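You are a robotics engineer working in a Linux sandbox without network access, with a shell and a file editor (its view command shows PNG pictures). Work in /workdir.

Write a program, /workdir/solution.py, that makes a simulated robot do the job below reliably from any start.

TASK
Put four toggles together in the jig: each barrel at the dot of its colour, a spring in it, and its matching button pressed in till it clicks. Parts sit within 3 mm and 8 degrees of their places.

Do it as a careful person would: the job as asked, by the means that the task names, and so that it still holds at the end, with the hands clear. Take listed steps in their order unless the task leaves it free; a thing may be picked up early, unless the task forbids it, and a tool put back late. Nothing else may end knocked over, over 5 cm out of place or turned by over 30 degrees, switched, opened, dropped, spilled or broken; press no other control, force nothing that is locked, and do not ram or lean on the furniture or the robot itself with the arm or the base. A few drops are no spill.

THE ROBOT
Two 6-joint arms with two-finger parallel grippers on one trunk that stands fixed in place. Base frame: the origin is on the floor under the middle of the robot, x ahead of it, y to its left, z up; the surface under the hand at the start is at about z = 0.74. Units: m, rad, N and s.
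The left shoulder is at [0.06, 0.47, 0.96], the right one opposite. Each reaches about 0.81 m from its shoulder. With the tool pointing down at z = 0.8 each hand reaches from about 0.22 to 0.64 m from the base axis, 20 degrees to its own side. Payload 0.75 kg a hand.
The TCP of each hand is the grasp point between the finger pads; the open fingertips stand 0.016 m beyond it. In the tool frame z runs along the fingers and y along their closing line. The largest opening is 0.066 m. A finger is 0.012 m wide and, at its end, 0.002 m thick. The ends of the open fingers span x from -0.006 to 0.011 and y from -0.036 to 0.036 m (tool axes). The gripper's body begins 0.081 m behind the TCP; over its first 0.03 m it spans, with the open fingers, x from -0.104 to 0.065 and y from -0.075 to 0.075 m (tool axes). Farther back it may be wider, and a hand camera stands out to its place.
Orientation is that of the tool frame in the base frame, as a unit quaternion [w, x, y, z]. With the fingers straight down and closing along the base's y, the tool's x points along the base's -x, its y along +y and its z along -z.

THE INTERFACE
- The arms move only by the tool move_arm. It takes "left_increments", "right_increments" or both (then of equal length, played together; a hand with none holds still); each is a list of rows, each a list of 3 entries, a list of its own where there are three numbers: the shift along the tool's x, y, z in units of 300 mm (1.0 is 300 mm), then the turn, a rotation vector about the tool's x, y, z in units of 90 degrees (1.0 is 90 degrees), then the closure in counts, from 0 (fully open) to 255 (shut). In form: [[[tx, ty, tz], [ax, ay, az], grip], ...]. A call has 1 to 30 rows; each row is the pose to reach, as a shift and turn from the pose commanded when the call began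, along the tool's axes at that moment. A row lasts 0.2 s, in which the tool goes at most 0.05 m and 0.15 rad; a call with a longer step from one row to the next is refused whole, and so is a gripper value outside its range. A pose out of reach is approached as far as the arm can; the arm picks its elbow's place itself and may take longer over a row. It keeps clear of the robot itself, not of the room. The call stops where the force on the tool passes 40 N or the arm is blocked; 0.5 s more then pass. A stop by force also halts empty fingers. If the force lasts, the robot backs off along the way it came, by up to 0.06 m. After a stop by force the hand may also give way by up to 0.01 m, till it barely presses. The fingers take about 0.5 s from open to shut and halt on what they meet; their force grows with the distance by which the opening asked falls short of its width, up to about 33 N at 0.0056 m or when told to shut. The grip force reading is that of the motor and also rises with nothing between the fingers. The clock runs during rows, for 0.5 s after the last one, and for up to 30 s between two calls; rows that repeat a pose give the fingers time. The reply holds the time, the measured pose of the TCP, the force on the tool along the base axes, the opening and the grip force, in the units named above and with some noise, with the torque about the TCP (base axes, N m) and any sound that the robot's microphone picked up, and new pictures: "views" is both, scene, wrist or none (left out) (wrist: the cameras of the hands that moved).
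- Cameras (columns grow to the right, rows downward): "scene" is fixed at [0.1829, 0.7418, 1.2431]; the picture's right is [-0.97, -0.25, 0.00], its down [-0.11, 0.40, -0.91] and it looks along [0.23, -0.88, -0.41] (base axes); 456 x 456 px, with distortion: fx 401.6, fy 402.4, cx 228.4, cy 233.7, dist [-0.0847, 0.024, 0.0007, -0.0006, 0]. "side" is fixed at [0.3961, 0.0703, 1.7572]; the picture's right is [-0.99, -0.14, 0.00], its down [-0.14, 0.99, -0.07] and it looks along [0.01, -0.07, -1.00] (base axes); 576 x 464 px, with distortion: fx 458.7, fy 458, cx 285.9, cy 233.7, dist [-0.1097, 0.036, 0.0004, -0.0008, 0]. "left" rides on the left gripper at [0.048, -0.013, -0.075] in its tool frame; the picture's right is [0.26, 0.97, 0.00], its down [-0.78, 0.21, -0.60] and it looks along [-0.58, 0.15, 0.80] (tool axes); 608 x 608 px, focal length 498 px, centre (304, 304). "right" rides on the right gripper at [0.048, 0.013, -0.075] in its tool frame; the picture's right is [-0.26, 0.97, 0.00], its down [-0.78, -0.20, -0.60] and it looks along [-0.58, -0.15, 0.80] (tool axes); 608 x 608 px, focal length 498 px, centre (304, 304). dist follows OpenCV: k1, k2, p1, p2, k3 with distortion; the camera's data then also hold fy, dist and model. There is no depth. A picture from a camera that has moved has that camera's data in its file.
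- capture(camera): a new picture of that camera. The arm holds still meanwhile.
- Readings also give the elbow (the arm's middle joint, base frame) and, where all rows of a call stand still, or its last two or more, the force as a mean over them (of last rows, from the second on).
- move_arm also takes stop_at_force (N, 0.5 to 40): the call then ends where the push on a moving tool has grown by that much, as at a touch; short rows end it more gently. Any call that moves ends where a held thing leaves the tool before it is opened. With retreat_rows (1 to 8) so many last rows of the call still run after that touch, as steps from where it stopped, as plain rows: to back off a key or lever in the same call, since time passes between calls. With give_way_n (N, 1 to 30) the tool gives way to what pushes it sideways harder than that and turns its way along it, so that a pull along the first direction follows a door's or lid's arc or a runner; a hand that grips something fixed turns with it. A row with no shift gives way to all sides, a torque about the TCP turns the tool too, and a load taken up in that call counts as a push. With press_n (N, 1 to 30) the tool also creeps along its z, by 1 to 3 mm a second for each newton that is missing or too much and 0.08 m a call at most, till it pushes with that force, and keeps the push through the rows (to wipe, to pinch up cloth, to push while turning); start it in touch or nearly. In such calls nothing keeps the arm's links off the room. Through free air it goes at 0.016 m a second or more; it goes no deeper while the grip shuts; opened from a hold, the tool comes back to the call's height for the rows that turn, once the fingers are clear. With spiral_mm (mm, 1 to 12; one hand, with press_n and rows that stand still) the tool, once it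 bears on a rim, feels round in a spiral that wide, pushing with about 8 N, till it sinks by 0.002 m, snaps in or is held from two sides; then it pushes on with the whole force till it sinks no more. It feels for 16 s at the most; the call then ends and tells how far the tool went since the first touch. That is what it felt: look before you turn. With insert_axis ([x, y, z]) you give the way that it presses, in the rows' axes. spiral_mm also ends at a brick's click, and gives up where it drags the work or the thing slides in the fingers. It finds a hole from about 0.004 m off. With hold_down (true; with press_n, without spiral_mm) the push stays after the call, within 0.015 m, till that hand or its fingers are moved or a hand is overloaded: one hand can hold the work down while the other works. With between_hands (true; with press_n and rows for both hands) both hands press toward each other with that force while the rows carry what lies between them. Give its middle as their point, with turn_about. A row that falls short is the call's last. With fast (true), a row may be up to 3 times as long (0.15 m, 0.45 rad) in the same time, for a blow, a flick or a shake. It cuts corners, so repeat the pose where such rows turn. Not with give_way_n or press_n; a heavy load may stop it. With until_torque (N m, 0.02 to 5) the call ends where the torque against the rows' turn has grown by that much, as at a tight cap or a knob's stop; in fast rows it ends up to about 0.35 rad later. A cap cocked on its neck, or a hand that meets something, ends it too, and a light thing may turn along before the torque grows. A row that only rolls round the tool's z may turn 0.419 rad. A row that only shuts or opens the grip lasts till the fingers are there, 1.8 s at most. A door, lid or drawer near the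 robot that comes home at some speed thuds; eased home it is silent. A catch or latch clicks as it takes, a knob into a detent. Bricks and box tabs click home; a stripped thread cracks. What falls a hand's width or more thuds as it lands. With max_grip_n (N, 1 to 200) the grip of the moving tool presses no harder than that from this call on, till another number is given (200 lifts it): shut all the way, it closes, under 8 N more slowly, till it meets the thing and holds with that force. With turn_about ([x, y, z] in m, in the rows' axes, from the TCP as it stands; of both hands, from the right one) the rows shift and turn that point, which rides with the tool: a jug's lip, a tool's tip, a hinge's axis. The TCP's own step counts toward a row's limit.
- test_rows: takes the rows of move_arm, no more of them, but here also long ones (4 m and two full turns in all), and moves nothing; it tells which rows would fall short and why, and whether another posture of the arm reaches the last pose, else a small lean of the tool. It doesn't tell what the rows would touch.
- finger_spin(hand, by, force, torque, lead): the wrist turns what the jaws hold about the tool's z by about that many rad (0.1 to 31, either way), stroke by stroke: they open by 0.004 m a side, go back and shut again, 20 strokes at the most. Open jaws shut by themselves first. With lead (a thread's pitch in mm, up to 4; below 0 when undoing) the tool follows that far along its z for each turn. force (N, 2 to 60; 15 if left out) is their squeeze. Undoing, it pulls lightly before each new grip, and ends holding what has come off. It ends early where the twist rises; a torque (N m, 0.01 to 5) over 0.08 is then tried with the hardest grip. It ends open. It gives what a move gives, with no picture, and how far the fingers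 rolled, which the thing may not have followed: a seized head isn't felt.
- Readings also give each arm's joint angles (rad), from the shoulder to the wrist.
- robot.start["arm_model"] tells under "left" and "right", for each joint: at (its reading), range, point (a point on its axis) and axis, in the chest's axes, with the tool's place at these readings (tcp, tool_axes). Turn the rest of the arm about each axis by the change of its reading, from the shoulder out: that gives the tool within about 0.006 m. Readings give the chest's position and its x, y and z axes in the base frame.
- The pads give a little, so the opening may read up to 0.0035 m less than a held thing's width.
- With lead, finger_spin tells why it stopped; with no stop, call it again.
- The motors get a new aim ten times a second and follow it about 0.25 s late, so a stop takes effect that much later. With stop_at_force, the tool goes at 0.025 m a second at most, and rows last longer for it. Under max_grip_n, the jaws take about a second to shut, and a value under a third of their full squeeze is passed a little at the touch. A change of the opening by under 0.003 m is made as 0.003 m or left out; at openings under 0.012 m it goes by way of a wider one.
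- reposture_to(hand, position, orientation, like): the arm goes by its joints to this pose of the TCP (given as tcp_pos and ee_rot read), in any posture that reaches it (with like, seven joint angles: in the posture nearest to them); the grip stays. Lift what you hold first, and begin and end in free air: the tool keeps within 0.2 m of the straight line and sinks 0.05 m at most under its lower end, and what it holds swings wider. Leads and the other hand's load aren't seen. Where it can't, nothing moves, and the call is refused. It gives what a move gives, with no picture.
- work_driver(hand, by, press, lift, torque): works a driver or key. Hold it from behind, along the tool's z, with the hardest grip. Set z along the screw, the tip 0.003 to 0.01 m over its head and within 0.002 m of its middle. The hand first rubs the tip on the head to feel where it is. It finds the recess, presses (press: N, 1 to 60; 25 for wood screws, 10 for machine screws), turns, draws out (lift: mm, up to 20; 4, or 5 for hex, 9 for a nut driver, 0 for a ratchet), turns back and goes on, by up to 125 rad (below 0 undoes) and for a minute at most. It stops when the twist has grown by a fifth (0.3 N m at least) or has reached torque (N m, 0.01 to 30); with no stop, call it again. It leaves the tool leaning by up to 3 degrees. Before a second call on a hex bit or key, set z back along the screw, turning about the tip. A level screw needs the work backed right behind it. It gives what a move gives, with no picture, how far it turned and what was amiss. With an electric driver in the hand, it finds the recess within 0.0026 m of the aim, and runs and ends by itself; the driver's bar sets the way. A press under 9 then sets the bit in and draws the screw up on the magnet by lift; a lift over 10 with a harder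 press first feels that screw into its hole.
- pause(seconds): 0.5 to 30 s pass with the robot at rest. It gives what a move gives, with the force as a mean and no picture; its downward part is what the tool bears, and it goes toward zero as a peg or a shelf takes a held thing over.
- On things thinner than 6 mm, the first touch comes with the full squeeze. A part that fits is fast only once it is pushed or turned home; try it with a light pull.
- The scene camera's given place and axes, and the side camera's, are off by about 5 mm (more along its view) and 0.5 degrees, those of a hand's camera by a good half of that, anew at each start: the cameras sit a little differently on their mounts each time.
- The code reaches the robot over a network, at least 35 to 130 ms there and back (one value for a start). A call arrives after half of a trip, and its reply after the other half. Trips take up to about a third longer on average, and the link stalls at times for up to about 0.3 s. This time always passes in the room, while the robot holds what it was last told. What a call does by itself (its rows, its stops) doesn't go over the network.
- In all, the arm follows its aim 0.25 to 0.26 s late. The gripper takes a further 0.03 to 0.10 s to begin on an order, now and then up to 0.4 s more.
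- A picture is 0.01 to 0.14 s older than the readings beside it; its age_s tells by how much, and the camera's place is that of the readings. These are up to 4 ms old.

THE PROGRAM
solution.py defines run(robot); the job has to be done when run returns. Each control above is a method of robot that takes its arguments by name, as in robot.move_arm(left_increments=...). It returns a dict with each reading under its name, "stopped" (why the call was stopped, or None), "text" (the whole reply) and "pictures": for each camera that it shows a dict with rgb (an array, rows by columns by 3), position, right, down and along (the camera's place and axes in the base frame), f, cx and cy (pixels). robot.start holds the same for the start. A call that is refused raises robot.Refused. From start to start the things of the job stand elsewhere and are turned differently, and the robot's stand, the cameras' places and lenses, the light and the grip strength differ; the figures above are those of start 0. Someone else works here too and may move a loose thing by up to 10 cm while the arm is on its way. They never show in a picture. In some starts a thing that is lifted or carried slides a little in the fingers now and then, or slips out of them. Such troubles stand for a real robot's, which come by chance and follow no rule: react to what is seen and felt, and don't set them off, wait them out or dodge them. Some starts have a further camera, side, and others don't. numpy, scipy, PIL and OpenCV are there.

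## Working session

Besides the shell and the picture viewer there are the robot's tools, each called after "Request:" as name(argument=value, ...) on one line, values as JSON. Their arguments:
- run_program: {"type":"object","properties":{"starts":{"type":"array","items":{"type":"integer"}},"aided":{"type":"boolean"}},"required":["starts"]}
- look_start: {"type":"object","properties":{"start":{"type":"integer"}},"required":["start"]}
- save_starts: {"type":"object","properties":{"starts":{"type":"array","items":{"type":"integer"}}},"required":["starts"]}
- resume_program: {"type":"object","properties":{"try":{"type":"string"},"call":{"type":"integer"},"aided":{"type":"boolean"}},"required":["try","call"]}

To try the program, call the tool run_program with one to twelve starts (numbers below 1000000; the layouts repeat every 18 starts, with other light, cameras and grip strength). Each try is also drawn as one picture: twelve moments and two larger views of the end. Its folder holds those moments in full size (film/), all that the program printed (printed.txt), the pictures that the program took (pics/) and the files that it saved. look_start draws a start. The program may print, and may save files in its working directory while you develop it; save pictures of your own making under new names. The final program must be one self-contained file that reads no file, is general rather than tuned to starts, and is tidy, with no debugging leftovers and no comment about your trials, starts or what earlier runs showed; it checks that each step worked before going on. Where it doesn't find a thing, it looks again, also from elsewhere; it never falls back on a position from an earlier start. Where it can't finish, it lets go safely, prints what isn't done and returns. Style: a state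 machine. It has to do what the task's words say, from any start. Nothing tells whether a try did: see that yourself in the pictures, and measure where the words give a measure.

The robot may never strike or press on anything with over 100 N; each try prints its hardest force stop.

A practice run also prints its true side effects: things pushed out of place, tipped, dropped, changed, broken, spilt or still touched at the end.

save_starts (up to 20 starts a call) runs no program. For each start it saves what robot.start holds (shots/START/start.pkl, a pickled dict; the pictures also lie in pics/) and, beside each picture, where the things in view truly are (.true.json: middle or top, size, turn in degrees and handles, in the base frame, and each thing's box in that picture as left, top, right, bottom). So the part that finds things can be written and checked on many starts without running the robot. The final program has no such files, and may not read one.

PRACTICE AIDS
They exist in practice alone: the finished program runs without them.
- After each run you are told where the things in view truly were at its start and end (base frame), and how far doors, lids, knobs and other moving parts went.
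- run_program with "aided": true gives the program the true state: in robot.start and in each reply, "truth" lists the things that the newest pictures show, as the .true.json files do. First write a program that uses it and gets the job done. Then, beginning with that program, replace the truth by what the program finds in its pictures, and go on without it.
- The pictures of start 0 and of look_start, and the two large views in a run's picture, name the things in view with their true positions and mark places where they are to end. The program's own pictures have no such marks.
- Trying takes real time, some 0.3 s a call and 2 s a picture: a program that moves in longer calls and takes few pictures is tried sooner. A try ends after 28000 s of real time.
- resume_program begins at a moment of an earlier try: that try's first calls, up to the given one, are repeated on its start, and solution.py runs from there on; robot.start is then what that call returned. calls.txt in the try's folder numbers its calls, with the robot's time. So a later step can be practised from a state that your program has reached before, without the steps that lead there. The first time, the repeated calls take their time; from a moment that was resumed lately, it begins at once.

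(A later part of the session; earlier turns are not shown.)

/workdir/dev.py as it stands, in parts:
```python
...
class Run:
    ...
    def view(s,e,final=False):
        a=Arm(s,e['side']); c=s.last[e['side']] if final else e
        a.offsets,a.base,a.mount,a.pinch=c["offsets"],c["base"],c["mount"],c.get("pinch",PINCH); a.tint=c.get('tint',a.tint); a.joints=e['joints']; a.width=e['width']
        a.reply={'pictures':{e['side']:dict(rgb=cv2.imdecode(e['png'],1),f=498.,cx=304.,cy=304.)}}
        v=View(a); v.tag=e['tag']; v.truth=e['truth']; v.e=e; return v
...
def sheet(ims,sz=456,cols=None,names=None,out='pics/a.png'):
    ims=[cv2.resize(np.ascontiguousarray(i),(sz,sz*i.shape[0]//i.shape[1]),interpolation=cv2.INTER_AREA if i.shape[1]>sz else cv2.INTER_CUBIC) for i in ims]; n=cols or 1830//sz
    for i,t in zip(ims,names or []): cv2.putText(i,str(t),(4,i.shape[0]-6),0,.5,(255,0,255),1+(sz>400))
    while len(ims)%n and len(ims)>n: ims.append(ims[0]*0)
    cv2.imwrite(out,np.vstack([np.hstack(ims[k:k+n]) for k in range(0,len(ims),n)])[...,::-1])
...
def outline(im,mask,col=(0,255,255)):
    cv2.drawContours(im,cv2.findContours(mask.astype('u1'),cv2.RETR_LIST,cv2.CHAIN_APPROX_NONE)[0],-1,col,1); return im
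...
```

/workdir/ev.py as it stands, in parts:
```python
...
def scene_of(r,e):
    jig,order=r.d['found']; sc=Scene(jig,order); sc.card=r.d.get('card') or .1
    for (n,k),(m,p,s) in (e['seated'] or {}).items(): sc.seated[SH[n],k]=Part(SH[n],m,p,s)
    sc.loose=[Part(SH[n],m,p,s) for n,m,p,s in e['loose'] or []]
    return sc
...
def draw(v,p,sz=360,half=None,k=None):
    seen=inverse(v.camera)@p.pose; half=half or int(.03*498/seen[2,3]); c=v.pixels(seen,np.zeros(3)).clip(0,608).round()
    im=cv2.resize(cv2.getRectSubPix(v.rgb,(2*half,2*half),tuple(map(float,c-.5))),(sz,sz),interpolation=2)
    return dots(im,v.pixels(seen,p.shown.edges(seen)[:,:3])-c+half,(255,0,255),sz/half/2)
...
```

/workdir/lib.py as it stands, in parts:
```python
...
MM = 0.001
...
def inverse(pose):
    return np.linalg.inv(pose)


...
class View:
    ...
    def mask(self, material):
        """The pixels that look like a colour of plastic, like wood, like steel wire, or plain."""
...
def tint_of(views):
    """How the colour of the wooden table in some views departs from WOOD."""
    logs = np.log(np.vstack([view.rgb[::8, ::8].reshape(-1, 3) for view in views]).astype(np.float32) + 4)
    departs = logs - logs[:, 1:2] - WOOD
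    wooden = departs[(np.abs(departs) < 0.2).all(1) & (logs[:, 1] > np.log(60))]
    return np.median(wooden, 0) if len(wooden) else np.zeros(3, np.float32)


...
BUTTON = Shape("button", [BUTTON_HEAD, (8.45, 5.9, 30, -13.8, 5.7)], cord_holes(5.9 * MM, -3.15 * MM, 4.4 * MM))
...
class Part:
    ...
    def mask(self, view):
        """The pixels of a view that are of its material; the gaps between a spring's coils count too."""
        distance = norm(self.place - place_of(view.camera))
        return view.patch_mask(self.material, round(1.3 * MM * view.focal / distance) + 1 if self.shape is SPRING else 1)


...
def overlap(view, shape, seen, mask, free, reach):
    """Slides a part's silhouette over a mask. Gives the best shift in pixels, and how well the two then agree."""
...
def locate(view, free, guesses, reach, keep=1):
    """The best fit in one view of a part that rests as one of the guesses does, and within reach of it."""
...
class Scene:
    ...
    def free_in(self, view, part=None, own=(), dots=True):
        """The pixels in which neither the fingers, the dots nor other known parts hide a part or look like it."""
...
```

```bash
cd /workdir && cat src/70_job.py
```

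```text
# ---------------------------------------------------------------- the job

class State(enum.Enum):
    """Each state is a method of Job that gives the next state."""
    CALIBRATE = "calibrate"
    CHOOSE = "choose"
    SURVEY = "survey"
    EXAMINE = "examine"
    REACH = "reach"
    GRASP = "grasp"
    CARRY = "carry"
    INSERT = "insert"
    PRESS = "press"
    VERIFY = "verify"
    PUSH_HOME = "push_home"
    SET_DOWN = "set_down"
    RECOVER = "recover"
    INSPECT = "inspect"
    FINISH = "finish"
    DONE = "done"


TASKS = [(shape, slot) for shape in (BARREL, SPRING, BUTTON) for slot in range(4)]
GOOD = 0.72  # the least score of a part seen from close by
MOST_LAG = {BARREL: 4.5 * MM, SPRING: 3.2 * MM, BUTTON: 4.5 * MM}  # a hand that stays higher has met the rim
NUDGES = np.array([(0, 0), (0, 0), (1, 0), (-1, 0), (0, 1.2), (0, -1.2), (2, 0), (-2, 0)]) * MM
MOST_GRASPS, MOST_SURVEYS, MOST_STOPS = 12, 8, 30  # for each task, and for the whole job


class Job:
    def __init__(self, robot):
        self.arms = [Arm(robot, "left"), Arm(robot, "right")]
        self.arm = self.scene = self.task = self.part = self.step = None
        self.held = None  # the part's pose in the hand
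        self.correction = np.eye(4)  # from where the jig is thought to be to where the camera now sees it
        self.grasps, self.surveys, self.pushes = (collections.Counter() for _ in range(3))
        self.rejected = []  # sightings that a closer look did not bear out
        self.clicked = set()  # the slots whose buttons were heard to click

    def run(self):
        state, stops = State.CALIBRATE, 0
        while state is not State.DONE:
            try:
                state = getattr(self, state.value)()
            except Exception as reason:
                print(f"The step '{state.value}' ended early: {reason}")
                stops += 1
                state = State.RECOVER if stops < MOST_STOPS else State.FINISH

    # ---- moving and looking

    def use(self, arm):
        """Makes one arm the working one, with the other out of its way."""
        for other in self.arms:
            if other is not arm and self.arm in (other, None):
                self.arm = other
                self.travel(move(0.32, 0.5 * other.outward, 1.0) @ pointing(0, 0), opening=FULL_OPENING)
        self.arm = arm

    def travel(self, hand, **options):
        """Takes the working hand to a pose, over whatever is in between."""
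        arm, goal = self.arm, self.arm.joints_for(hand)
        if not np.isfinite(arm.strain(goal)):
            raise Interrupted("the pose is out of reach")
        if arm.adrift:
            arm.anchor()
        opening, without, load = max(arm.opening, options.get("opening", 0)), [], None
        if self.held is not None:
            without, load = [self.part], carry(self.held, grid(*[(-1, 0, 1)] * 3) * self.part.shape.half)
        routes = []
        for lift in (0, 0.01, 0.02, 0.03, 0.05, 0.08, 0.12):
            up, over = (arm.joints_for(move(z=lift) @ arm.hand_at(joints)) for joints in (arm.aim, goal))
            if np.isfinite([up, over]).all():
                across = [up] + arm.between(up, over)
                hands = arm.hand_at(np.array(across))
                gap = self.scene.room(hands, opening, without, load, TABLE + 26 * MM).min() if self.scene else 1
                path = arm.between(arm.aim, up) + across + arm.between(over, goal, 15 * MM)
                routes.append((min(gap, 14 * MM), -lift, path))
        arm.sag, arm.trim = arm.sag - 0.25 * arm.trim, np.zeros(6)
        return arm.follow(max(routes, key=lambda route: route[:2])[2], **options)

    def look_at(self, target, height, yaws, tilts, merit=None):
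        """A view of a target, best with the first of the yaws and tilts (degrees); None if the arm gets to none."""
        arm, (yaw, tilt) = self.arm, grid(yaws, tilts).T
        hands = arm.facing(np.asarray(target), height, pointing(yaw * DEG, tilt * DEG))
        costs = arm.strain(arm.joints_for(hands)) + np.abs(yaw - yaws[0]) / 60 + np.abs(tilt - tilts[0]) / 40
        if self.scene:
            costs[self.scene.room(hands, FULL_OPENING) < 10 * MM] = np.inf
        if merit:
            costs -= [merit(hand @ arm.mount) if np.isfinite(cost) else 0 for hand, cost in zip(hands, costs)]
        for index in np.argsort(costs)[:5]:
            if np.isfinite(costs[index]) and arm.can_reach([arm.joints_for(hands[index])]):
                return self.travel(hands[index], opening=FULL_OPENING, look=True)
        return None

    def look_around(self, target, height, turns):
        """Views of a target from some directions, given in degrees from the arm's own."""
        ahead = np.arctan2(*(target - self.arm.shoulder)[1::-1]) / DEG
        views = (self.look_at(target, height, ahead + angle * np.array([1, 0.75, 1.25, 0.5]), (20, 10, 30, 0, 40, 50))
                 for angle in turns)
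        return filter(None, views)

    def sweep(self, round_):
        """Views of the working arm's half of the table; each round looks from elsewhere."""
        side = self.arm.outward
        x, yaw, height = [(0.41, 95, 0.27), (0.36, 50, 0.22), (0.48, 70, 0.2), (0.33, 110, 0.22)][round_ % 4]
        middle = self.scene.jig[1, 3] if self.scene else -0.05
        views = [self.look_at([x, middle + side * y, TABLE], height, -side * (yaw + np.array([0, -20, 20, -40])),
                              (0, 10, 20, 30, 40)) for y in (0.27, 0.16, 0.05)]
        return list(filter(None, views))

    # ---- finding things

    def calibrate(self):
        """Finds the jig, calibrates each arm on it, and lists the parts."""
        views, jigs, sighted = [], [], []
        for arm in self.arms:
            self.use(arm)
            own, found = [], None
            for round_ in range(4):
                own += self.sweep(round_)
                arm.tint = tint_of(own)
                found = next(filter(None, map(spot_jig, own)), None)
                if found or self.scene:
                    break
            if not (found or self.scene):
                print("The jig was not found.")
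                return State.FINISH
            self.scene = Scene(*found) if found else self.scene
            sighted.append(self.study_jig(own))
            if sighted[-1] is None:
                print(f"The {arm.side} arm could not be calibrated on the jig.")
                return State.FINISH
            views += own
            jigs.append(self.scene.jig)
        self.scene.jig = jig_between(self.arms, jigs)
        for arm, sightings in zip(self.arms, sighted):
            calibrate(arm, self.scene.jig, sightings)
        self.take_stock(views, fallen=False)
        self.scene.find_card()
        return State.CHOOSE

    def study_jig(self, views):
        """Looks at the jig from many sides till the arm's calibration fits. Gives the sightings, or None."""
        arm, scene, seen = self.arm, self.scene, []
        postures = calibration_postures(arm, scene.jig, 14)
        for batch, least, tolerance in ((postures[:7], 6, 1 * MM), (postures[7:], 4, 2.5 * MM)):
            while batch:
                joints = batch.pop(int(norm(np.array(batch) - arm.aim).argmin()))
                if arm.can_reach([joints]):
                    view = self.travel(arm.hand_at(joints), look=True)
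                    seen.append((view, jig_in(view, scene.jig, scene.order)))
            mount = measure_mount(views + [view for view, _ in seen])
            arm.mount = arm.mount if mount is None else mount
            good = [sighting for sighting in seen if sighting[1] is not None]
            if len(good) >= least and calibrate(arm, scene.jig, good) < tolerance:
                return good
        return None

    def take_stock(self, views, fallen):
        """Lists anew the loose parts that are still needed; fallen allows for any pose, and on the jig too."""
        scene = self.scene
        needed = collections.Counter((task[0], scene.material(*task)) for task in TASKS if task not in scene.seated)
        materials = sorted({material for _, material in needed})

        def plausible(spot, on_wood):
            return fallen if scene.on_jig(spot) else on_wood and spot[0] > 0.15 and abs(spot[1]) < 0.6

        found = merge([part for view in views
                       for part in parts_in(view, scene.free_in(view), materials, fallen, plausible)])
        for part in found:
            doubts = len(alike_near(part, self.rejected, 12 * MM))
            part.sure &= not (doubts or fallen and (part.score < 0.8 or scene.on_jig(part.place)))
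            part.score -= 0.12 * doubts
        unseen = [replace(part, score=min(part.score, 0.8)) for part in scene.loose
                  if part.sure and not alike_near(part, found + self.rejected, 18 * MM)]
        scene.views, scene.loose = views, []
        for part in best_first(found + unseen):
            if needed[part.shape, part.material] > 0 and part.score > 0.4:
                needed[part.shape, part.material] -= 1
                scene.loose.append(part)

    def survey(self):
        """Looks for the loose parts again: where the last one was, then all over the table."""
        views = list(self.look_around(self.part.place * [1, 1, 0] + [0, 0, TABLE], 0.14, (-45, 45))) if self.part else []
        for arm in sorted(self.arms, key=lambda arm: arm is not self.arm):
            self.use(arm)
            views += self.sweep(self.surveys[self.task])
        self.surveys[self.task] += 1
        self.take_stock(views, fallen=True)
        return State.CHOOSE

    def examine(self):
        """Looks at a part of unknown pose from several sides."""
        scene, part, looks = self.scene, self.part, []
        for arm in sorted(self.arms, key=lambda arm: norm(arm.shoulder - part.place)):
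            if len(looks) < 2:
                self.use(arm)
                looks += [(view, scene.free_in(view, part)) for view in self.look_around(part.place, 60 * MM, (-70, 0, 70))]
        found = identify(looks, part) if len(looks) > 1 else replace(part, score=0.0)
        if found.score < GOOD:
            return self.reject()
        part.pose, part.sunk, part.score, part.sure = found.pose, found.sunk, found.score, True
        return State.CHOOSE

    def reject(self):
        self.rejected.append(replace(self.part))
        return State.SURVEY

    # ---- taking a part

    def open_tasks(self):
        seated = self.scene.seated
        return [task for task, before in zip(TASKS, [None] * 4 + TASKS)
                if task not in seated and (before is None or before in seated)
                and self.grasps[task] < MOST_GRASPS and self.surveys[task] < MOST_SURVEYS]

    def in_the_way(self):
        """The parts that the hand needn't keep off: its own, and those that it goes into."""
        return [self.part] + [part for (_, slot), part in self.scene.seated.items() if slot == self.task[1]]

    def choose(self):
        """Picks the next part to fit, and a way to move it."""
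        scene, tasks = self.scene, self.open_tasks()
        if not tasks:
            return State.INSPECT
        self.task = shape, slot = tasks[0]
        release = move(z=SPRING_DROP if shape is SPRING else 0) @ scene.seat(shape, slot)
        parts = [part for part in scene.loose if (part.shape, part.material) == (shape, scene.material(shape, slot))]
        for part in sorted(best_first(parts), key=lambda part: part is not self.part):
            self.part = part
            if not part.sure:
                return State.EXAMINE
            for step in scene.routes(self.arms, part, release, self.in_the_way()):
                arm, first, last = step.arm, step.start @ step.grasp.hand, step.goal @ step.grasp.hand
                self.use(arm)
                if all(arm.can_reach(arm.joints_for(np.array([aside(arm, hand), hand])))
                       for aside, hand in ((standoff, first), (lookout, last))):
                    self.grasps[self.task] += 1
                    part.pose, self.step = step.start, step
                    return State.REACH
        return State.SURVEY if parts else State.VERIFY

    def reach(self):
        """Goes over the part and measures it afresh; someone may have moved it."""
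        arm, part, grasp = self.arm, self.part, self.step.grasp
        view = self.travel(standoff(arm, part.pose @ grasp.hand), opening=grasp.width + FINGER_ROOM, look=True)
        angles = (0,) if part.shape is SPRING and part.upright else (0, -10, 10)
        guesses = [part.moved(rotation=(0, 0, angle * DEG)) for angle in angles]
        found = locate(view, self.scene.free_in(view, part), guesses, 14 * MM)
        if found.score < GOOD:
            return self.reject()
        change = step_of(inverse(part.pose) @ found.pose)
        part.pose = found.pose
        return State.GRASP if norm(change[:3]) < 10 * MM and norm(change[3:]) < 10 * DEG else State.CHOOSE

    def grasp(self):
        """Brings the fingers around the part, checks that they are, shuts them and lifts it."""
        arm, part, grasp = self.arm, self.part, self.step.grasp
        for _ in range(3):
            arm.settle(part.pose @ grasp.hand, 1 * MM, 3)
            view = arm.stay(look=True)
            found = locate(view, self.scene.free_in(view, part), [part], 6 * MM)
            if found.score < GOOD - 0.05:
                arm.rise(35 * MM)
                return self.reject()
            part.pose = found.pose
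            if norm(place_of(part.pose @ grasp.hand) - place_of(view.hand)) < 1.8 * MM:
                break
        arm.stay(4, opening=0)
        if abs(arm.width + MM - grasp.width) > 2.5 * MM:
            arm.stay(3, opening=grasp.width + FINGER_ROOM)
            arm.rise(35 * MM)
            return self.reject()
        gripped = inverse(view.hand) @ part.pose @ grasp.hand
        pitch = np.arctan2(gripped[0, 2], gripped[2, 2])
        self.held = move(gripped[0, 3], 0, gripped[2, 3]) @ turn("y", pitch) @ inverse(grasp.hand)
        self.scene.loose.remove(part)
        arm.rise(20 * MM)
        return State.CARRY if self.step.final else State.SET_DOWN

    # ---- putting it in

    def holding(self):
        return self.held is not None and self.arm.width > self.step.grasp.width - 4 * MM

    def check_hold(self, view):
        """Measures where the part now sits in the fingers. Gives how far its foot has moved."""
        if not self.holding():
            raise Interrupted("the part has left the fingers")
        foot, held = self.foot(), in_fingers(view, self.part, self.held)
        self.held = self.held if held is None else held
        return norm(self.foot() - foot)

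    def foot(self):
        """The end of the held part that goes first, in the hand."""
        return carry(self.held, [0, 0, -self.part.shape.half[2] * np.sign(self.step.goal[2, 2])])

    def hand_over_seat(self, height):
        """The hand's pose that puts the part's foot at a height over the rim, turned as planned."""
        shape, slot = self.task
        alike = self.scene.seat(shape, slot) @ SYMMETRIES[shape]
        seat = alike[np.einsum("nij,ij->n", alike[:, :3, :3], self.step.goal[:3, :3]).argmax()]
        return self.correction @ move(z=ENTRY_DEPTH[shape] + height) @ seat @ inverse(self.held)

    def can_leave(self, hand):
        """Whether the part, as it sits in the fingers, can be let go with the hand at a pose."""
        postures = self.arm.joints_for(np.array([hand, move(z=20 * MM) @ hand, lookout(self.arm, hand)]))
        gap = self.scene.room(hand, self.step.grasp.width + FINGER_ROOM - 4 * MM, self.in_the_way())
        return np.isfinite(self.arm.strain(postures)).all() and gap > -1.5 * MM

    def carry(self):
        """Brings the part beside its place, and measures both from there."""
        arm, scene, (shape, slot) = self.arm, self.scene, self.task
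        self.correction = np.eye(4)
        if not self.can_leave(self.hand_over_seat(-8 * MM)):
            return State.SET_DOWN
        view = self.travel(lookout(arm, self.hand_over_seat(3 * MM)), look=True)
        self.check_hold(view)
        past_part = 1 - grow(shape.silhouette(view, inverse(arm.mount) @ self.held), 5)
        if shape is BARREL:
            self.correction = pocket_error(view, scene.free_in(view, dots=False) & past_part, scene.jig, slot)
        else:
            self.measure_barrel(view, past_part)
        return State.INSERT

    def measure_barrel(self, view, free=1):
        barrel = self.scene.seated[BARREL, self.task[1]]
        found = locate(view, self.scene.free_in(view, barrel) & free, [barrel], 3 * MM)
        if found.score > GOOD and norm(found.place - barrel.place) < 5 * MM:
            barrel.pose = found.pose
        return barrel

    def insert(self):
        """Lowers the part into its pocket or barrel; where it lands on the rim, lifts it and aims anew."""
        arm, shape = self.arm, self.task[0]
        for nudge in (move(*offset) for offset in NUDGES):
            for _ in range(3):
                if not self.can_leave(self.hand_over_seat(-8 * MM)):
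                    arm.rise(15 * MM)
                    return State.SET_DOWN
                arm.settle(nudge @ self.hand_over_seat(3 * MM), 0.5 * MM, 6, self.foot())
                if self.check_hold(arm.stay(look=True)) < 0.8 * MM:
                    break
            misses = (arm.lower(nudge @ self.hand_over_seat(-depth * MM)) for depth in (2, 5, 8))
            if all(miss[2] < MOST_LAG[shape] and norm(miss) < 5.5 * MM for miss in misses):
                if shape is BUTTON:
                    return State.PRESS
                if shape is BARREL:
                    arm.lower(self.hand_over_seat(-POCKET_DEPTH), force=2)
                self.let_go()
                return State.VERIFY
            self.check_hold(arm.rise(10 * MM, look=True))
        return State.SET_DOWN

    def press_till_click(self, hand):
        for force in (4, 10, 16, 22, 28):
            self.arm.lower(hand, force)
            if "snap" in self.arm.reply["text"]:
                self.clicked.add(self.task[1])
                break

    def press(self):
        """Pushes the button home, harder each time, till it clicks."""
        self.press_till_click(self.hand_over_seat(-ENTRY_DEPTH[BUTTON]))
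        self.let_go()
        return State.VERIFY

    def let_go(self):
        arm = self.arm
        arm.follow([arm.joints], rest=0)
        self.part.pose, self.held = arm.hand @ self.held, None
        arm.stay(3, opening=self.step.grasp.width + FINGER_ROOM - 4 * MM)
        arm.rise(16 * MM)

    def set_down(self):
        """Stands the part on a free spot of the table, for a new grasp."""
        arm, part, step = self.arm, self.part, self.step
        for _ in range(3):
            if step.final or not self.can_leave(step.goal @ inverse(self.held)):
                step.goal, step.final = self.scene.best_rest(arm, part, self.held, step.grasp.width), False
            view = self.travel(lookout(arm, move(z=15 * MM) @ step.goal @ inverse(self.held)), look=True)
            self.check_hold(view)
            if self.can_leave(step.goal @ inverse(self.held)):
                break
        hand = step.goal @ inverse(self.held)
        arm.settle(move(z=4 * MM) @ hand, 2 * MM, 1)
        arm.lower(hand, force=3)
        self.let_go()
        part.pose, part.sunk, part.sure = step.goal, 0.0, True
        self.scene.loose.append(part)
        return State.CHOOSE

    # ---- checking

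    def look_at_slot(self, shape, slot):
        """The barrel, or with BUTTON the whole toggle, as it is best seen in its place. A covered rim counts against it."""
        scene, seat, colour = self.scene, self.scene.seat(shape, slot), self.scene.order[slot]
        guesses = [Part(BARREL, colour, seat, POCKET_HIDES)] if shape is BARREL else [
            Part(toggle, colour, seat) for toggle in TOGGLES]
        own, fits = [part for (_, other), part in scene.seated.items() if other == slot], [guesses[0]]
        for view in self.look_around(place_of(seat), 55 * MM, np.array([45, 0, 70]) * self.arm.outward):
            free = scene.free_in(view, guesses[-1], own)
            found = locate(view, free, guesses, 4 * MM, keep=len(guesses))
            if norm(found.place - place_of(seat)) > 4 * MM or shape is BARREL and rim_share(view, free, found) < 0.9:
                found.score = min(found.score, GOOD)
            fits.append(found)
            if self.is_home(found):
                break
        return best_first(fits)[0]

    @staticmethod
    def is_home(found):
        return found.score > GOOD + 0.05 and found.shape in (BARREL, TOGGLES[0])

    def spring_in_barrel(self):
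        """Whether a spring is seen deep in the barrel."""
        arm, barrel = self.arm, self.scene.seated[BARREL, self.task[1]]

        def inside(camera):
            return into_barrel(place_of(inverse(barrel.pose) @ camera))

        for yaws in ((0, 15, -15, 30, 45), (90, 75, 60, 105)):
            view = self.look_at(barrel.place + [0, 0, 12 * MM], 35 * MM, -arm.outward * np.array(yaws),
                                (0, -10, 10, 20, 30, 40), lambda camera: min(len(inside(camera)), 30) / 6)
            if view and steel_share(view, self.measure_barrel(view).pose, inside(view.camera)) > 0.06:
                return True
        return False

    def verify(self):
        """Looks whether the part is where it belongs; if not, what has become of it and its barrel."""
        scene, (shape, slot) = self.scene, self.task
        part = Part(shape, scene.material(shape, slot), scene.seat(shape, slot))
        found = self.look_at_slot(BUTTON if shape is BUTTON else BARREL, slot)
        if shape is BUTTON and found.score > GOOD and slot not in self.clicked and self.pushes[slot] < 2:
            return State.PUSH_HOME
        if self.is_home(found) and (shape is not SPRING or self.spring_in_barrel()):
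            scene.seated[self.task] = {BARREL: found, SPRING: part,
                                       BUTTON: replace(part, pose=found.pose, sunk=ENTRY_DEPTH[BUTTON])}[shape]
            return State.CHOOSE
        barrel = self.look_at_slot(BARREL, slot) if shape is BUTTON else found
        if barrel.score < 0.45:
            scene.seated = {task: part for task, part in scene.seated.items() if task[1] != slot}
        elif shape is not BARREL and not self.is_home(barrel):
            self.part = replace(part, pose=move(z=BARREL.half[2] + 3 * MM) @ barrel.pose, sure=False)
            scene.loose.append(self.part)
            return State.EXAMINE
        return State.SURVEY

    def push_home(self):
        """Presses with the shut fingertips on a button that sits in its barrel, but was not heard to click."""
        seat = self.scene.seat(*self.task)
        self.pushes[self.task[1]] += 1
        step = cheapest(step for *_, step in self.scene.steps(self.arms, BUTTON, [seat], [seat], self.in_the_way()))[0]
        self.use(step.arm)
        hand = step.goal @ step.grasp.hand
        tips = finger_corners(0, [0]).reshape(-1, 3)
        tip = tips[carry(hand, tips)[:, 2].argmin()] * [1, 0, 1]
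        hand = move(*(carry(seat, [0, 0, BUTTON.half[2]]) - carry(hand, tip))) @ hand
        self.travel(move(z=30 * MM) @ hand, opening=0)
        self.arm.settle(move(z=8 * MM) @ hand, 1 * MM, 4, tip)
        self.press_till_click(hand)
        self.arm.rise(25 * MM)
        return State.VERIFY

    def recover(self):
        """After a step that ended early: gets clear, and goes on with the part if it is still held."""
        arm, scene = self.arm, self.scene
        arm.stay(2)
        if self.holding():
            self.check_hold(arm.rise(25 * MM, look=True))
            return State.CARRY if self.step.final else State.SET_DOWN
        if self.held is not None:
            self.part.pose, self.held = arm.hand @ self.held, None
        arm.rise(30 * MM)
        if not (scene and scene.views):
            return State.CALIBRATE
        near_seat = self.part and self.task not in scene.seated and norm(
            (self.part.place - place_of(scene.seat(*self.task)))[:2]) < 20 * MM
        return State.VERIFY if near_seat else State.SURVEY

    def inspect(self):
        """Looks once more at each finished toggle."""
        for slot in range(4):
            if (BUTTON, slot) in self.scene.seated and not self.is_home(self.look_at_slot(BUTTON, slot)):
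                del self.scene.seated[BUTTON, slot]
                self.clicked.discard(slot)
        return State.CHOOSE if self.open_tasks() else State.FINISH

    def finish(self):
        """Puts down what is still held, takes the hands clear and tells how it went."""
        for action in (self.set_down, self.let_go):
                if self.held is not None:
                    action()
            self.use(None)
        seated, order = (self.scene.seated, self.scene.order) if self.scene else ({}, COLOURS)
        missing = [f"the {shape.name} of the {order[slot]} toggle" for shape, slot in TASKS if (shape, slot) not in seated]
        print("Not done: " + ", ".join(missing) + "." if missing else "All four toggles are put together.")
        return State.DONE


def run(robot):
    Job(robot).run()
```

```bash
cd /workdir && cat t54.py ev.py dev.py h_log.py build.py ed.py; ls runs
```

```text
from ev import *
RS=[];
for name in sys.argv[1:]:
    r=Run(name); o=[]; B=[]
    for side in('left','right'):
        V=[r.view(e) for e in [e for e in r.log if e['side']==side and e['png'] is not None][:3]]; r.last[side]['tint']=tint_of(V); o.append(r.last[side]['tint'].round(2))
    for e in r.log:
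        if e['png'] is None: continue
        t=e['tag']
        if t[:2]+t[3:] in('ba:verify','sp:verify','bu:carry'):
            v=r.view(e); sc=scene_of(r,e); slot=int(t[2]); b=sc.seated.get((BARREL,slot)) or Part(BARREL,sc.order[slot],sc.seat(BARREL,slot),POCKET_HIDES)
            free=sc.free_in(v,b)
            if e['held'] is not None: free=free&(1-grow(BUTTON.silhouette(v,inverse(v.arm.mount)@e['held']),5))
            f=locate(v,free,[b],4*MM); RS.append((round(rim_share(v,free,f),2),round(f.score,2),name[2:3]+name[9:],t))
        if t[:2]+t[3:] in('bu:reach','bu:grasp'):
            v=r.view(e); sc=scene_of(r,e); p=[q for q in sc.loose if q.shape is BUTTON and q.material==e['part'][1]][0]; B.append((p.material[0],locate(v,sc.free_in(v,p),[p],10*MM).score))
    print(name,*o,' '.join('%s%.2f'%b for b in B),flush=True); del r; gc.collect()
print(len(RS),[(float(a),float(b),c,d) for a,b,c,d in sorted(RS)[:14]])
from dev import *
import lib,gc
class Ev(Run):
    """recalibrates from the logged views, in the true frame"""
    def __init__(s,name):
        super().__init__(name); s.arms={}; jig,s.order=s.d['found']
        L=[t for t in s.start['truth'] if t['name']=='oval cord lock'][0]
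        s.jig=move(.038+L['centre'][0],.272+L['centre'][1],JIG_TOP); s.fit={}
        for side in('left','right'):
            V=[v for v in s.views('find_jig','calibrate') if v.arm.side==side]; a=V[0].arm
            for v in V: v.arm=a
            m=measure_mount(V); a.mount=a.mount if m is None else m
            S=[(v,jig_in(v,jig,s.order)) for v in V[3:]]; S=[x for x in S if x[1] is not None]
            s.fit[side]=(len(S),round(calibrate(a,s.jig,S)*1e3,2),(a.base*1e3).round(1)); s.arms[side]=a
        s.W=s.jig@inverse(jig)
    def seen(s,*tags):
        for k,e in enumerate(s.log):
            if e['png'] is not None and (not tags or any(t in e['tag'] for t in tags)):
                v=s.view(e); v.arm=s.arms[v.arm.side]; yield v
                if k%8==0: gc.collect()
SH={'barrel':BARREL,'button':BUTTON,'spring':SPRING}
def true_parts(v):
    out=[]
    for t in v.truth or []:
        w=t['name'].split()
        if 'toggle' in w and w[-1] in SH:
            p=Part(SH[w[-1]],'steel' if w[-1]=='spring' else w[0],move(*t['centre'])@turn('z',t['yaw']*DEG)); p.tilt=t['tilt']; out.append(p)
    return out
def scene_of(r,e):
    jig,order=r.d['found']; sc=Scene(jig,order); sc.card=r.d.get('card') or .1
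    for (n,k),(m,p,s) in (e['seated'] or {}).items(): sc.seated[SH[n],k]=Part(SH[n],m,p,s)
    sc.loose=[Part(SH[n],m,p,s) for n,m,p,s in e['loose'] or []]
    return sc
def groups(r,tag):
    G=[];last=None
    for e in r.log:
        if tag in e['tag']:
            if last!=e['tag']: G.append([])
            if e['png'] is not None: G[-1].append(r.view(e))
        last=e['tag']
    return G
def draw(v,p,sz=360,half=None,k=None):
    seen=inverse(v.camera)@p.pose; half=half or int(.03*498/seen[2,3]); c=v.pixels(seen,np.zeros(3)).clip(0,608).round()
    im=cv2.resize(cv2.getRectSubPix(v.rgb,(2*half,2*half),tuple(map(float,c-.5))),(sz,sz),interpolation=2)
    return dots(im,v.pixels(seen,p.shown.edges(seen)[:,:3])-c+half,(255,0,255),sz/half/2)
def ps(P): return '%s y%.0f t%.0f'%((place_of(P)*1e3).round(1),np.arctan2(P[1,0],P[0,0])/DEG,np.arccos(np.clip(P[2,2],-1,1))/DEG)
import pickle,glob,sys
from lib import *
np.set_printoptions(precision=4,suppress=True,linewidth=200)
class Run:
    def __init__(s,name):
        s.name=name if '_' in name else sorted(glob.glob(f'runs/*_start{name}'))[-1][5:]
        s.d=pickle.load(open(f'runs/{s.name}/log.pkl','rb')); s.log=s.d['log']; s.start=s.d['start']
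        s.last={e['side']:e for e in s.log}
    def view(s,e,final=False):
        a=Arm(s,e['side']); c=s.last[e['side']] if final else e
        a.offsets,a.base,a.mount,a.pinch=c["offsets"],c["base"],c["mount"],c.get("pinch",PINCH); a.tint=c.get('tint',a.tint); a.joints=e['joints']; a.width=e['width']
        a.reply={'pictures':{e['side']:dict(rgb=cv2.imdecode(e['png'],1),f=498.,cx=304.,cy=304.)}}
        v=View(a); v.tag=e['tag']; v.truth=e['truth']; v.e=e; return v
    def views(s,*tags,final=True): return [s.view(e,final) for e in s.log if e['png'] is not None and (not tags or any(t in e['tag'] for t in tags))]
def sheet(ims,sz=456,cols=None,names=None,out='pics/a.png'):
    ims=[cv2.resize(np.ascontiguousarray(i),(sz,sz*i.shape[0]//i.shape[1]),interpolation=cv2.INTER_AREA if i.shape[1]>sz else cv2.INTER_CUBIC) for i in ims]; n=cols or 1830//sz
    for i,t in zip(ims,names or []): cv2.putText(i,str(t),(4,i.shape[0]-6),0,.5,(255,0,255),1+(sz>400))
    while len(ims)%n and len(ims)>n: ims.append(ims[0]*0)
    cv2.imwrite(out,np.vstack([np.hstack(ims[k:k+n]) for k in range(0,len(ims),n)])[...,::-1])
def dots(im,uv,col=(255,0,255),k=1,r=1):
    for p in np.reshape(uv,(-1,2)):
        if np.abs(p).max()<2000: cv2.circle(im,(int(round(((p[0]+.5)*k-.5)*8)),int(round(((p[1]+.5)*k-.5)*8))),int(8*r),col,-1,cv2.LINE_AA,3)
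    return im
def outline(im,mask,col=(0,255,255)):
    cv2.drawContours(im,cv2.findContours(mask.astype('u1'),cv2.RETR_LIST,cv2.CHAIN_APPROX_NONE)[0],-1,col,1); return im
if __name__=='__main__':
    r=Run(sys.argv[1]); V=r.views(*sys.argv[3:]); sheet([v.rgb for v in V],int(sys.argv[2]),names=[v.tag for v in V])
import pickle as _pk, time as _tm, builtins as _b, traceback as _tb, sys as _sys
np.set_printoptions(precision=1,suppress=True,linewidth=200)
_LIMIT=1500; _SURVEYS=4
LOG=[]; TAG=['']; _T0=_tm.time(); _F=open('trace.txt','w'); _J=[None]; _N=[0]; _EV=[]
def T(*a): _b.print(*a,file=_F,flush=True)
def print(*a):
    T('PRINT',*a); _EV.append(' '.join(map(str,a))[-60:])
    e=_sys.exc_info()[1]
    if e and not isinstance(e,Interrupted): T(_tb.format_exc()); _EV.append('BUG')
def _world():
    j=_J[0]; L=[t for t in j.arms[0].robot.start.get('truth') or [] if t['name']=='oval cord lock']
    return j.scene.jig@move(-(.038+L[0]['centre'][0]),-(.272+L[0]['centre'][1]),-JIG_TOP) if L else np.eye(4)
def _truth(reply,name,P):
    L=[t for t in reply.get('truth') or [] if t['name'].replace('toggle ','')==name.replace('toggle','button')]
    if not L: return '-'
    W=_world(); t=min(L,key=lambda t:norm(carry(W,t['centre'])-place_of(P)))
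    return 'err%s dy%.0f tt%d'%(((place_of(P)-carry(W,t['centre']))*1e3).round(1),0 if name=='spring' else ((np.arctan2(P[1,0],P[0,0])-np.arctan2(W[1,0],W[0,0]))/DEG-t['yaw']+90)%180-90,t['tilt'])
def _ps(P): return '%s y%.0f t%.0f'%((place_of(P)*1e3).round(1),np.arctan2(P[1,0],P[0,0])/DEG,np.arccos(np.clip(P[2,2],-1,1))/DEG)
_follow=Arm.follow
def _f(self,path,**kw):
    try: return _follow(self,path,**kw)
    except Interrupted as e:
        T('INTERRUPTED',TAG[0],e,_ps(self.hand),[l for l in self.reply['text'].split('\n') if not l.startswith(('left_','right_','chest'))]); raise
    finally:
        j=_J[0]; heard=[l for l in self.reply['text'].split('\n') if l.startswith('heard')]
        if heard: T('   ',heard)
        pic=kw.get('look') and self.reply.get('pictures')
        LOG.append(dict(tag=TAG[0],side=self.side,joints=self.joints,aim=self.aim,command=self.command,heading=self.heading,trim=self.trim,width=self.width,force=self.reply[self.side+'_ft_force'],offsets=self.offsets,base=self.base,mount=self.mount,pinch=self.pinch,tint=self.tint,
            held=j and j.held,part=j and j.part and (j.part.shape.name,j.part.material,j.part.pose,j.part.sunk),call=_N[0],
            seated=j and j.scene and {(k[0].name,k[1]):(p.material,p.pose,p.sunk) for k,p in j.scene.seated.items()},loose=j and j.scene and [(p.shape.name,p.material,p.pose,p.sunk) for p in j.scene.loose],
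            time=self.reply['time'],truth=self.reply.get('truth'),png=cv2.imencode('.png',np.asarray(self.reply['pictures'][self.side]['rgb']))[1] if pic else None))
Arm.follow=_f
def _wrap(owner,name,show):
    f=getattr(owner,name) if owner else globals()[name]
    def g(*a,**k):
        r=f(*a,**k); s=show(r,*a,**k)
        if s: T('   ',name,s)
        return r
    setattr(owner,name,g) if owner else globals().__setitem__(name,g)
_quiet=lambda:TAG[0].split(':')[-1] in('calibrate','survey','examine')
_show=lambda r,v:'%s %s k%.0f s%.2f | %s'%(r,_ps(r.pose),r.sunk*1e3+(r.shape.half[2]*1e3-13.6 if r.shape.name=='toggle' else 0),r.score,_truth(v.arm.reply,str(r),r.pose))
_wrap(Arm,'settle',lambda r,a,*x,**k:'%s'%(r*1e3))
_wrap(Arm,'lower',lambda r,a,h,force=0,**k:'F%d miss %s force %s'%(force,r*1e3,np.array(a.reply[a.side+'_ft_force'])))
_wrap(Arm,'can_reach',lambda r,a,p:not r and 'NO')
_wrap(None,'locate',lambda r,v,*a,**k:not _quiet() and _show(r,v))
_wrap(None,'identify',lambda r,l,p:'n%d '%len(l)+_show(r,l[-1][0]))
_wrap(None,'in_fingers',lambda r,v,p,h:'NONE' if r is None else 'd %s s1 w%.1f | %s'%(step_of(r@inverse(h))*([1e3]*3+[57.3]*3),v.width*1e3,_truth(v.arm.reply,str(p),v.hand@r)))
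_wrap(None,'rim_share',lambda r,*a:'%.2f'%r)
_wrap(None,'steel_share',lambda r,v,p,q:'%.3f n%d'%(r,len(q)))
_wrap(None,'calibrate',lambda r,a,j,s:'%s n%d %.2f off %s base %s'%(a.side,len(s),r*1e3,a.offsets/DEG,a.base*1e3))
_wrap(None,'measure_mount',lambda r,v:r is None and 'FAILED')
_wrap(Job,'take_stock',lambda r,j,*a,**k:'; '.join('%s %s %.2f%s%s'%(str(p)[0]+p.shape.name[:2],(p.place[:2]*1e3).astype(int),p.score,'' if p.upright else ' L','' if p.sure else '?') for p in j.scene.loose))
_wrap(Scene,'find_card',lambda r,s:'%.3f jig %s'%(s.card,_ps(s.jig)))
class _Limit(BaseException): pass
def _state(name):
    f=getattr(Job,name)
    def g(j):
        _J[0]=j; TAG[0]=('%s%d:'%(j.task[0].name[:2],j.task[1]) if j.task else '')+name
        if name!='choose': T(TAG[0],'call',_N[0],'real %.0f'%(_tm.time()-_T0))
        if name in('survey','recover','set_down','examine','push_home'): _EV.append(TAG[0])
        if _tm.time()-_T0>_LIMIT or sum(e.endswith(':survey') for e in _EV)>_SURVEYS: raise _Limit()
        r=f(j)
        if name=='choose' and r is State.REACH:
            h,g=j.step.start@j.step.grasp.hand,j.step.goal@j.step.grasp.hand; yaw=lambda h:np.arctan2(-h[0,1],h[1,1])/DEG; tilt=lambda h:np.arcsin(h[2,0])/-DEG
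            T('== %s slot %d %s cost %.1f yaw %.0f>%.0f tilt %.0f>%.0f w%.0f %s'%(j.part,j.task[1],j.step.arm.side,j.step.cost,yaw(h),yaw(g),tilt(h),tilt(g),j.step.grasp.width*1e3,'' if j.step.final else 'VIA '+_ps(j.step.goal)))
        return r
    setattr(Job,name,g)
for _s in State:
    if _s is not State.DONE: _state(_s.value)
class _Count:
    def __init__(s,r): s._r=r; s.start=r.start
    def __getattr__(s,n):
        f=getattr(s._r,n)
        def g(**k): _N[0]+=1; return f(**k)
        return g if n in('move_arm','reposture_to','test_rows','pause','capture') else f
_run=run
def run(robot):
    try: _run(_Count(robot))
    except _Limit: _EV.append('LIMIT')
    finally:
        j=_J[0]; sc=j and j.scene
        _pk.dump(dict(log=LOG,start={k:v for k,v in robot.start.items() if k!='pictures'},found=sc and (sc.jig,sc.order),card=sc and sc.card),open('log.pkl','wb'))
        import resource; _b.print('real %.0f cpu %.0f MB %d'%(_tm.time()-_T0,_tm.process_time(),resource.getrusage(0).ru_maxrss/1024),' | '.join(_EV)[-500:])
import glob,sys
s=''.join(open(f).read() for f in sorted(glob.glob('src/*.py'))).rstrip()+'\n'
open('lib.py','w').write(s)
for h in sys.argv[1:]: s+='\n\n'+open(h).read()
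open('solution.py','w').write(s); compile(s,'solution.py','exec'); print(len(s.split('\n')),'lines')
def sub(f,*pairs):
    s=open(f).read()
    for a,b in zip(pairs[::2],pairs[1::2]):
        assert s.count(a)==1,(f,a,s.count(a)); s=s.replace(a,b)
    open(f,'w').write(s)
def cut(f,a,b,new):
    s=open(f).read(); i=s.index(a); j=s.index(b,i); open(f,'w').write(s[:i]+new+s[j:])
002_start0
003_start0
004_start0
004_start3
004_start7
005_start0
006_start0
007_start0
008_start0
008_start6
008_start7
009_start7
010_start7
010_start8
011_start0
011_start8
012_start0
012_start1
012_start2
012_start3
012_start4
012_start5
014_start1
014_start10
014_start11
014_start12
014_start13
014_start14
014_start15
014_start16
014_start3
014_start6
014_start7
014_start9
015_start1
015_start10
015_start15
015_start3
015_start6
015_start9
```

```bash
cd /workdir && cat > t55.py <<'EOF'
from ev import *
import lib
ims=[];names=[]
for name in sys.argv[1:]:
    r=Run(name)
    for side in('left','right'):
        V=[r.view(e) for e in [e for e in r.log if e['side']==side and e['png'] is not None][:3]]; r.last[side]['tint']=tint_of(V)
    n=0
    for e in r.log:
        if e['png'] is None: continue
        t=e['tag']
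        if t[:2]+t[3:] in('bu:reach','bu:grasp') and n<6:
            v=r.view(e); v.arm.tint=r.last[e['side']]['tint']; sc=scene_of(r,e); p=[q for q in sc.loose if q.shape is BUTTON and q.material==e['part'][1]][0]
            free=sc.free_in(v,p); f=locate(v,free,[p],10*MM)
            seen=inverse(v.camera)@f.pose; ag=overlap(v,f.shown,seen,f.mask(v),free,1)[1]
            v.rgb=outline(v.rgb.copy(),f.mask(v)&free)
            ims.append(draw(v,f,300,int(.022*498/seen[2,3]))); names.append('%.2f ag %.2f'%(f.score,ag)); n+=1
    del r; gc.collect()
sheet(ims,300,6,names)
EOF
timeout 500 python3 t55.py 015_start1 015_start3 015_start6
```

```text
(no output)
```

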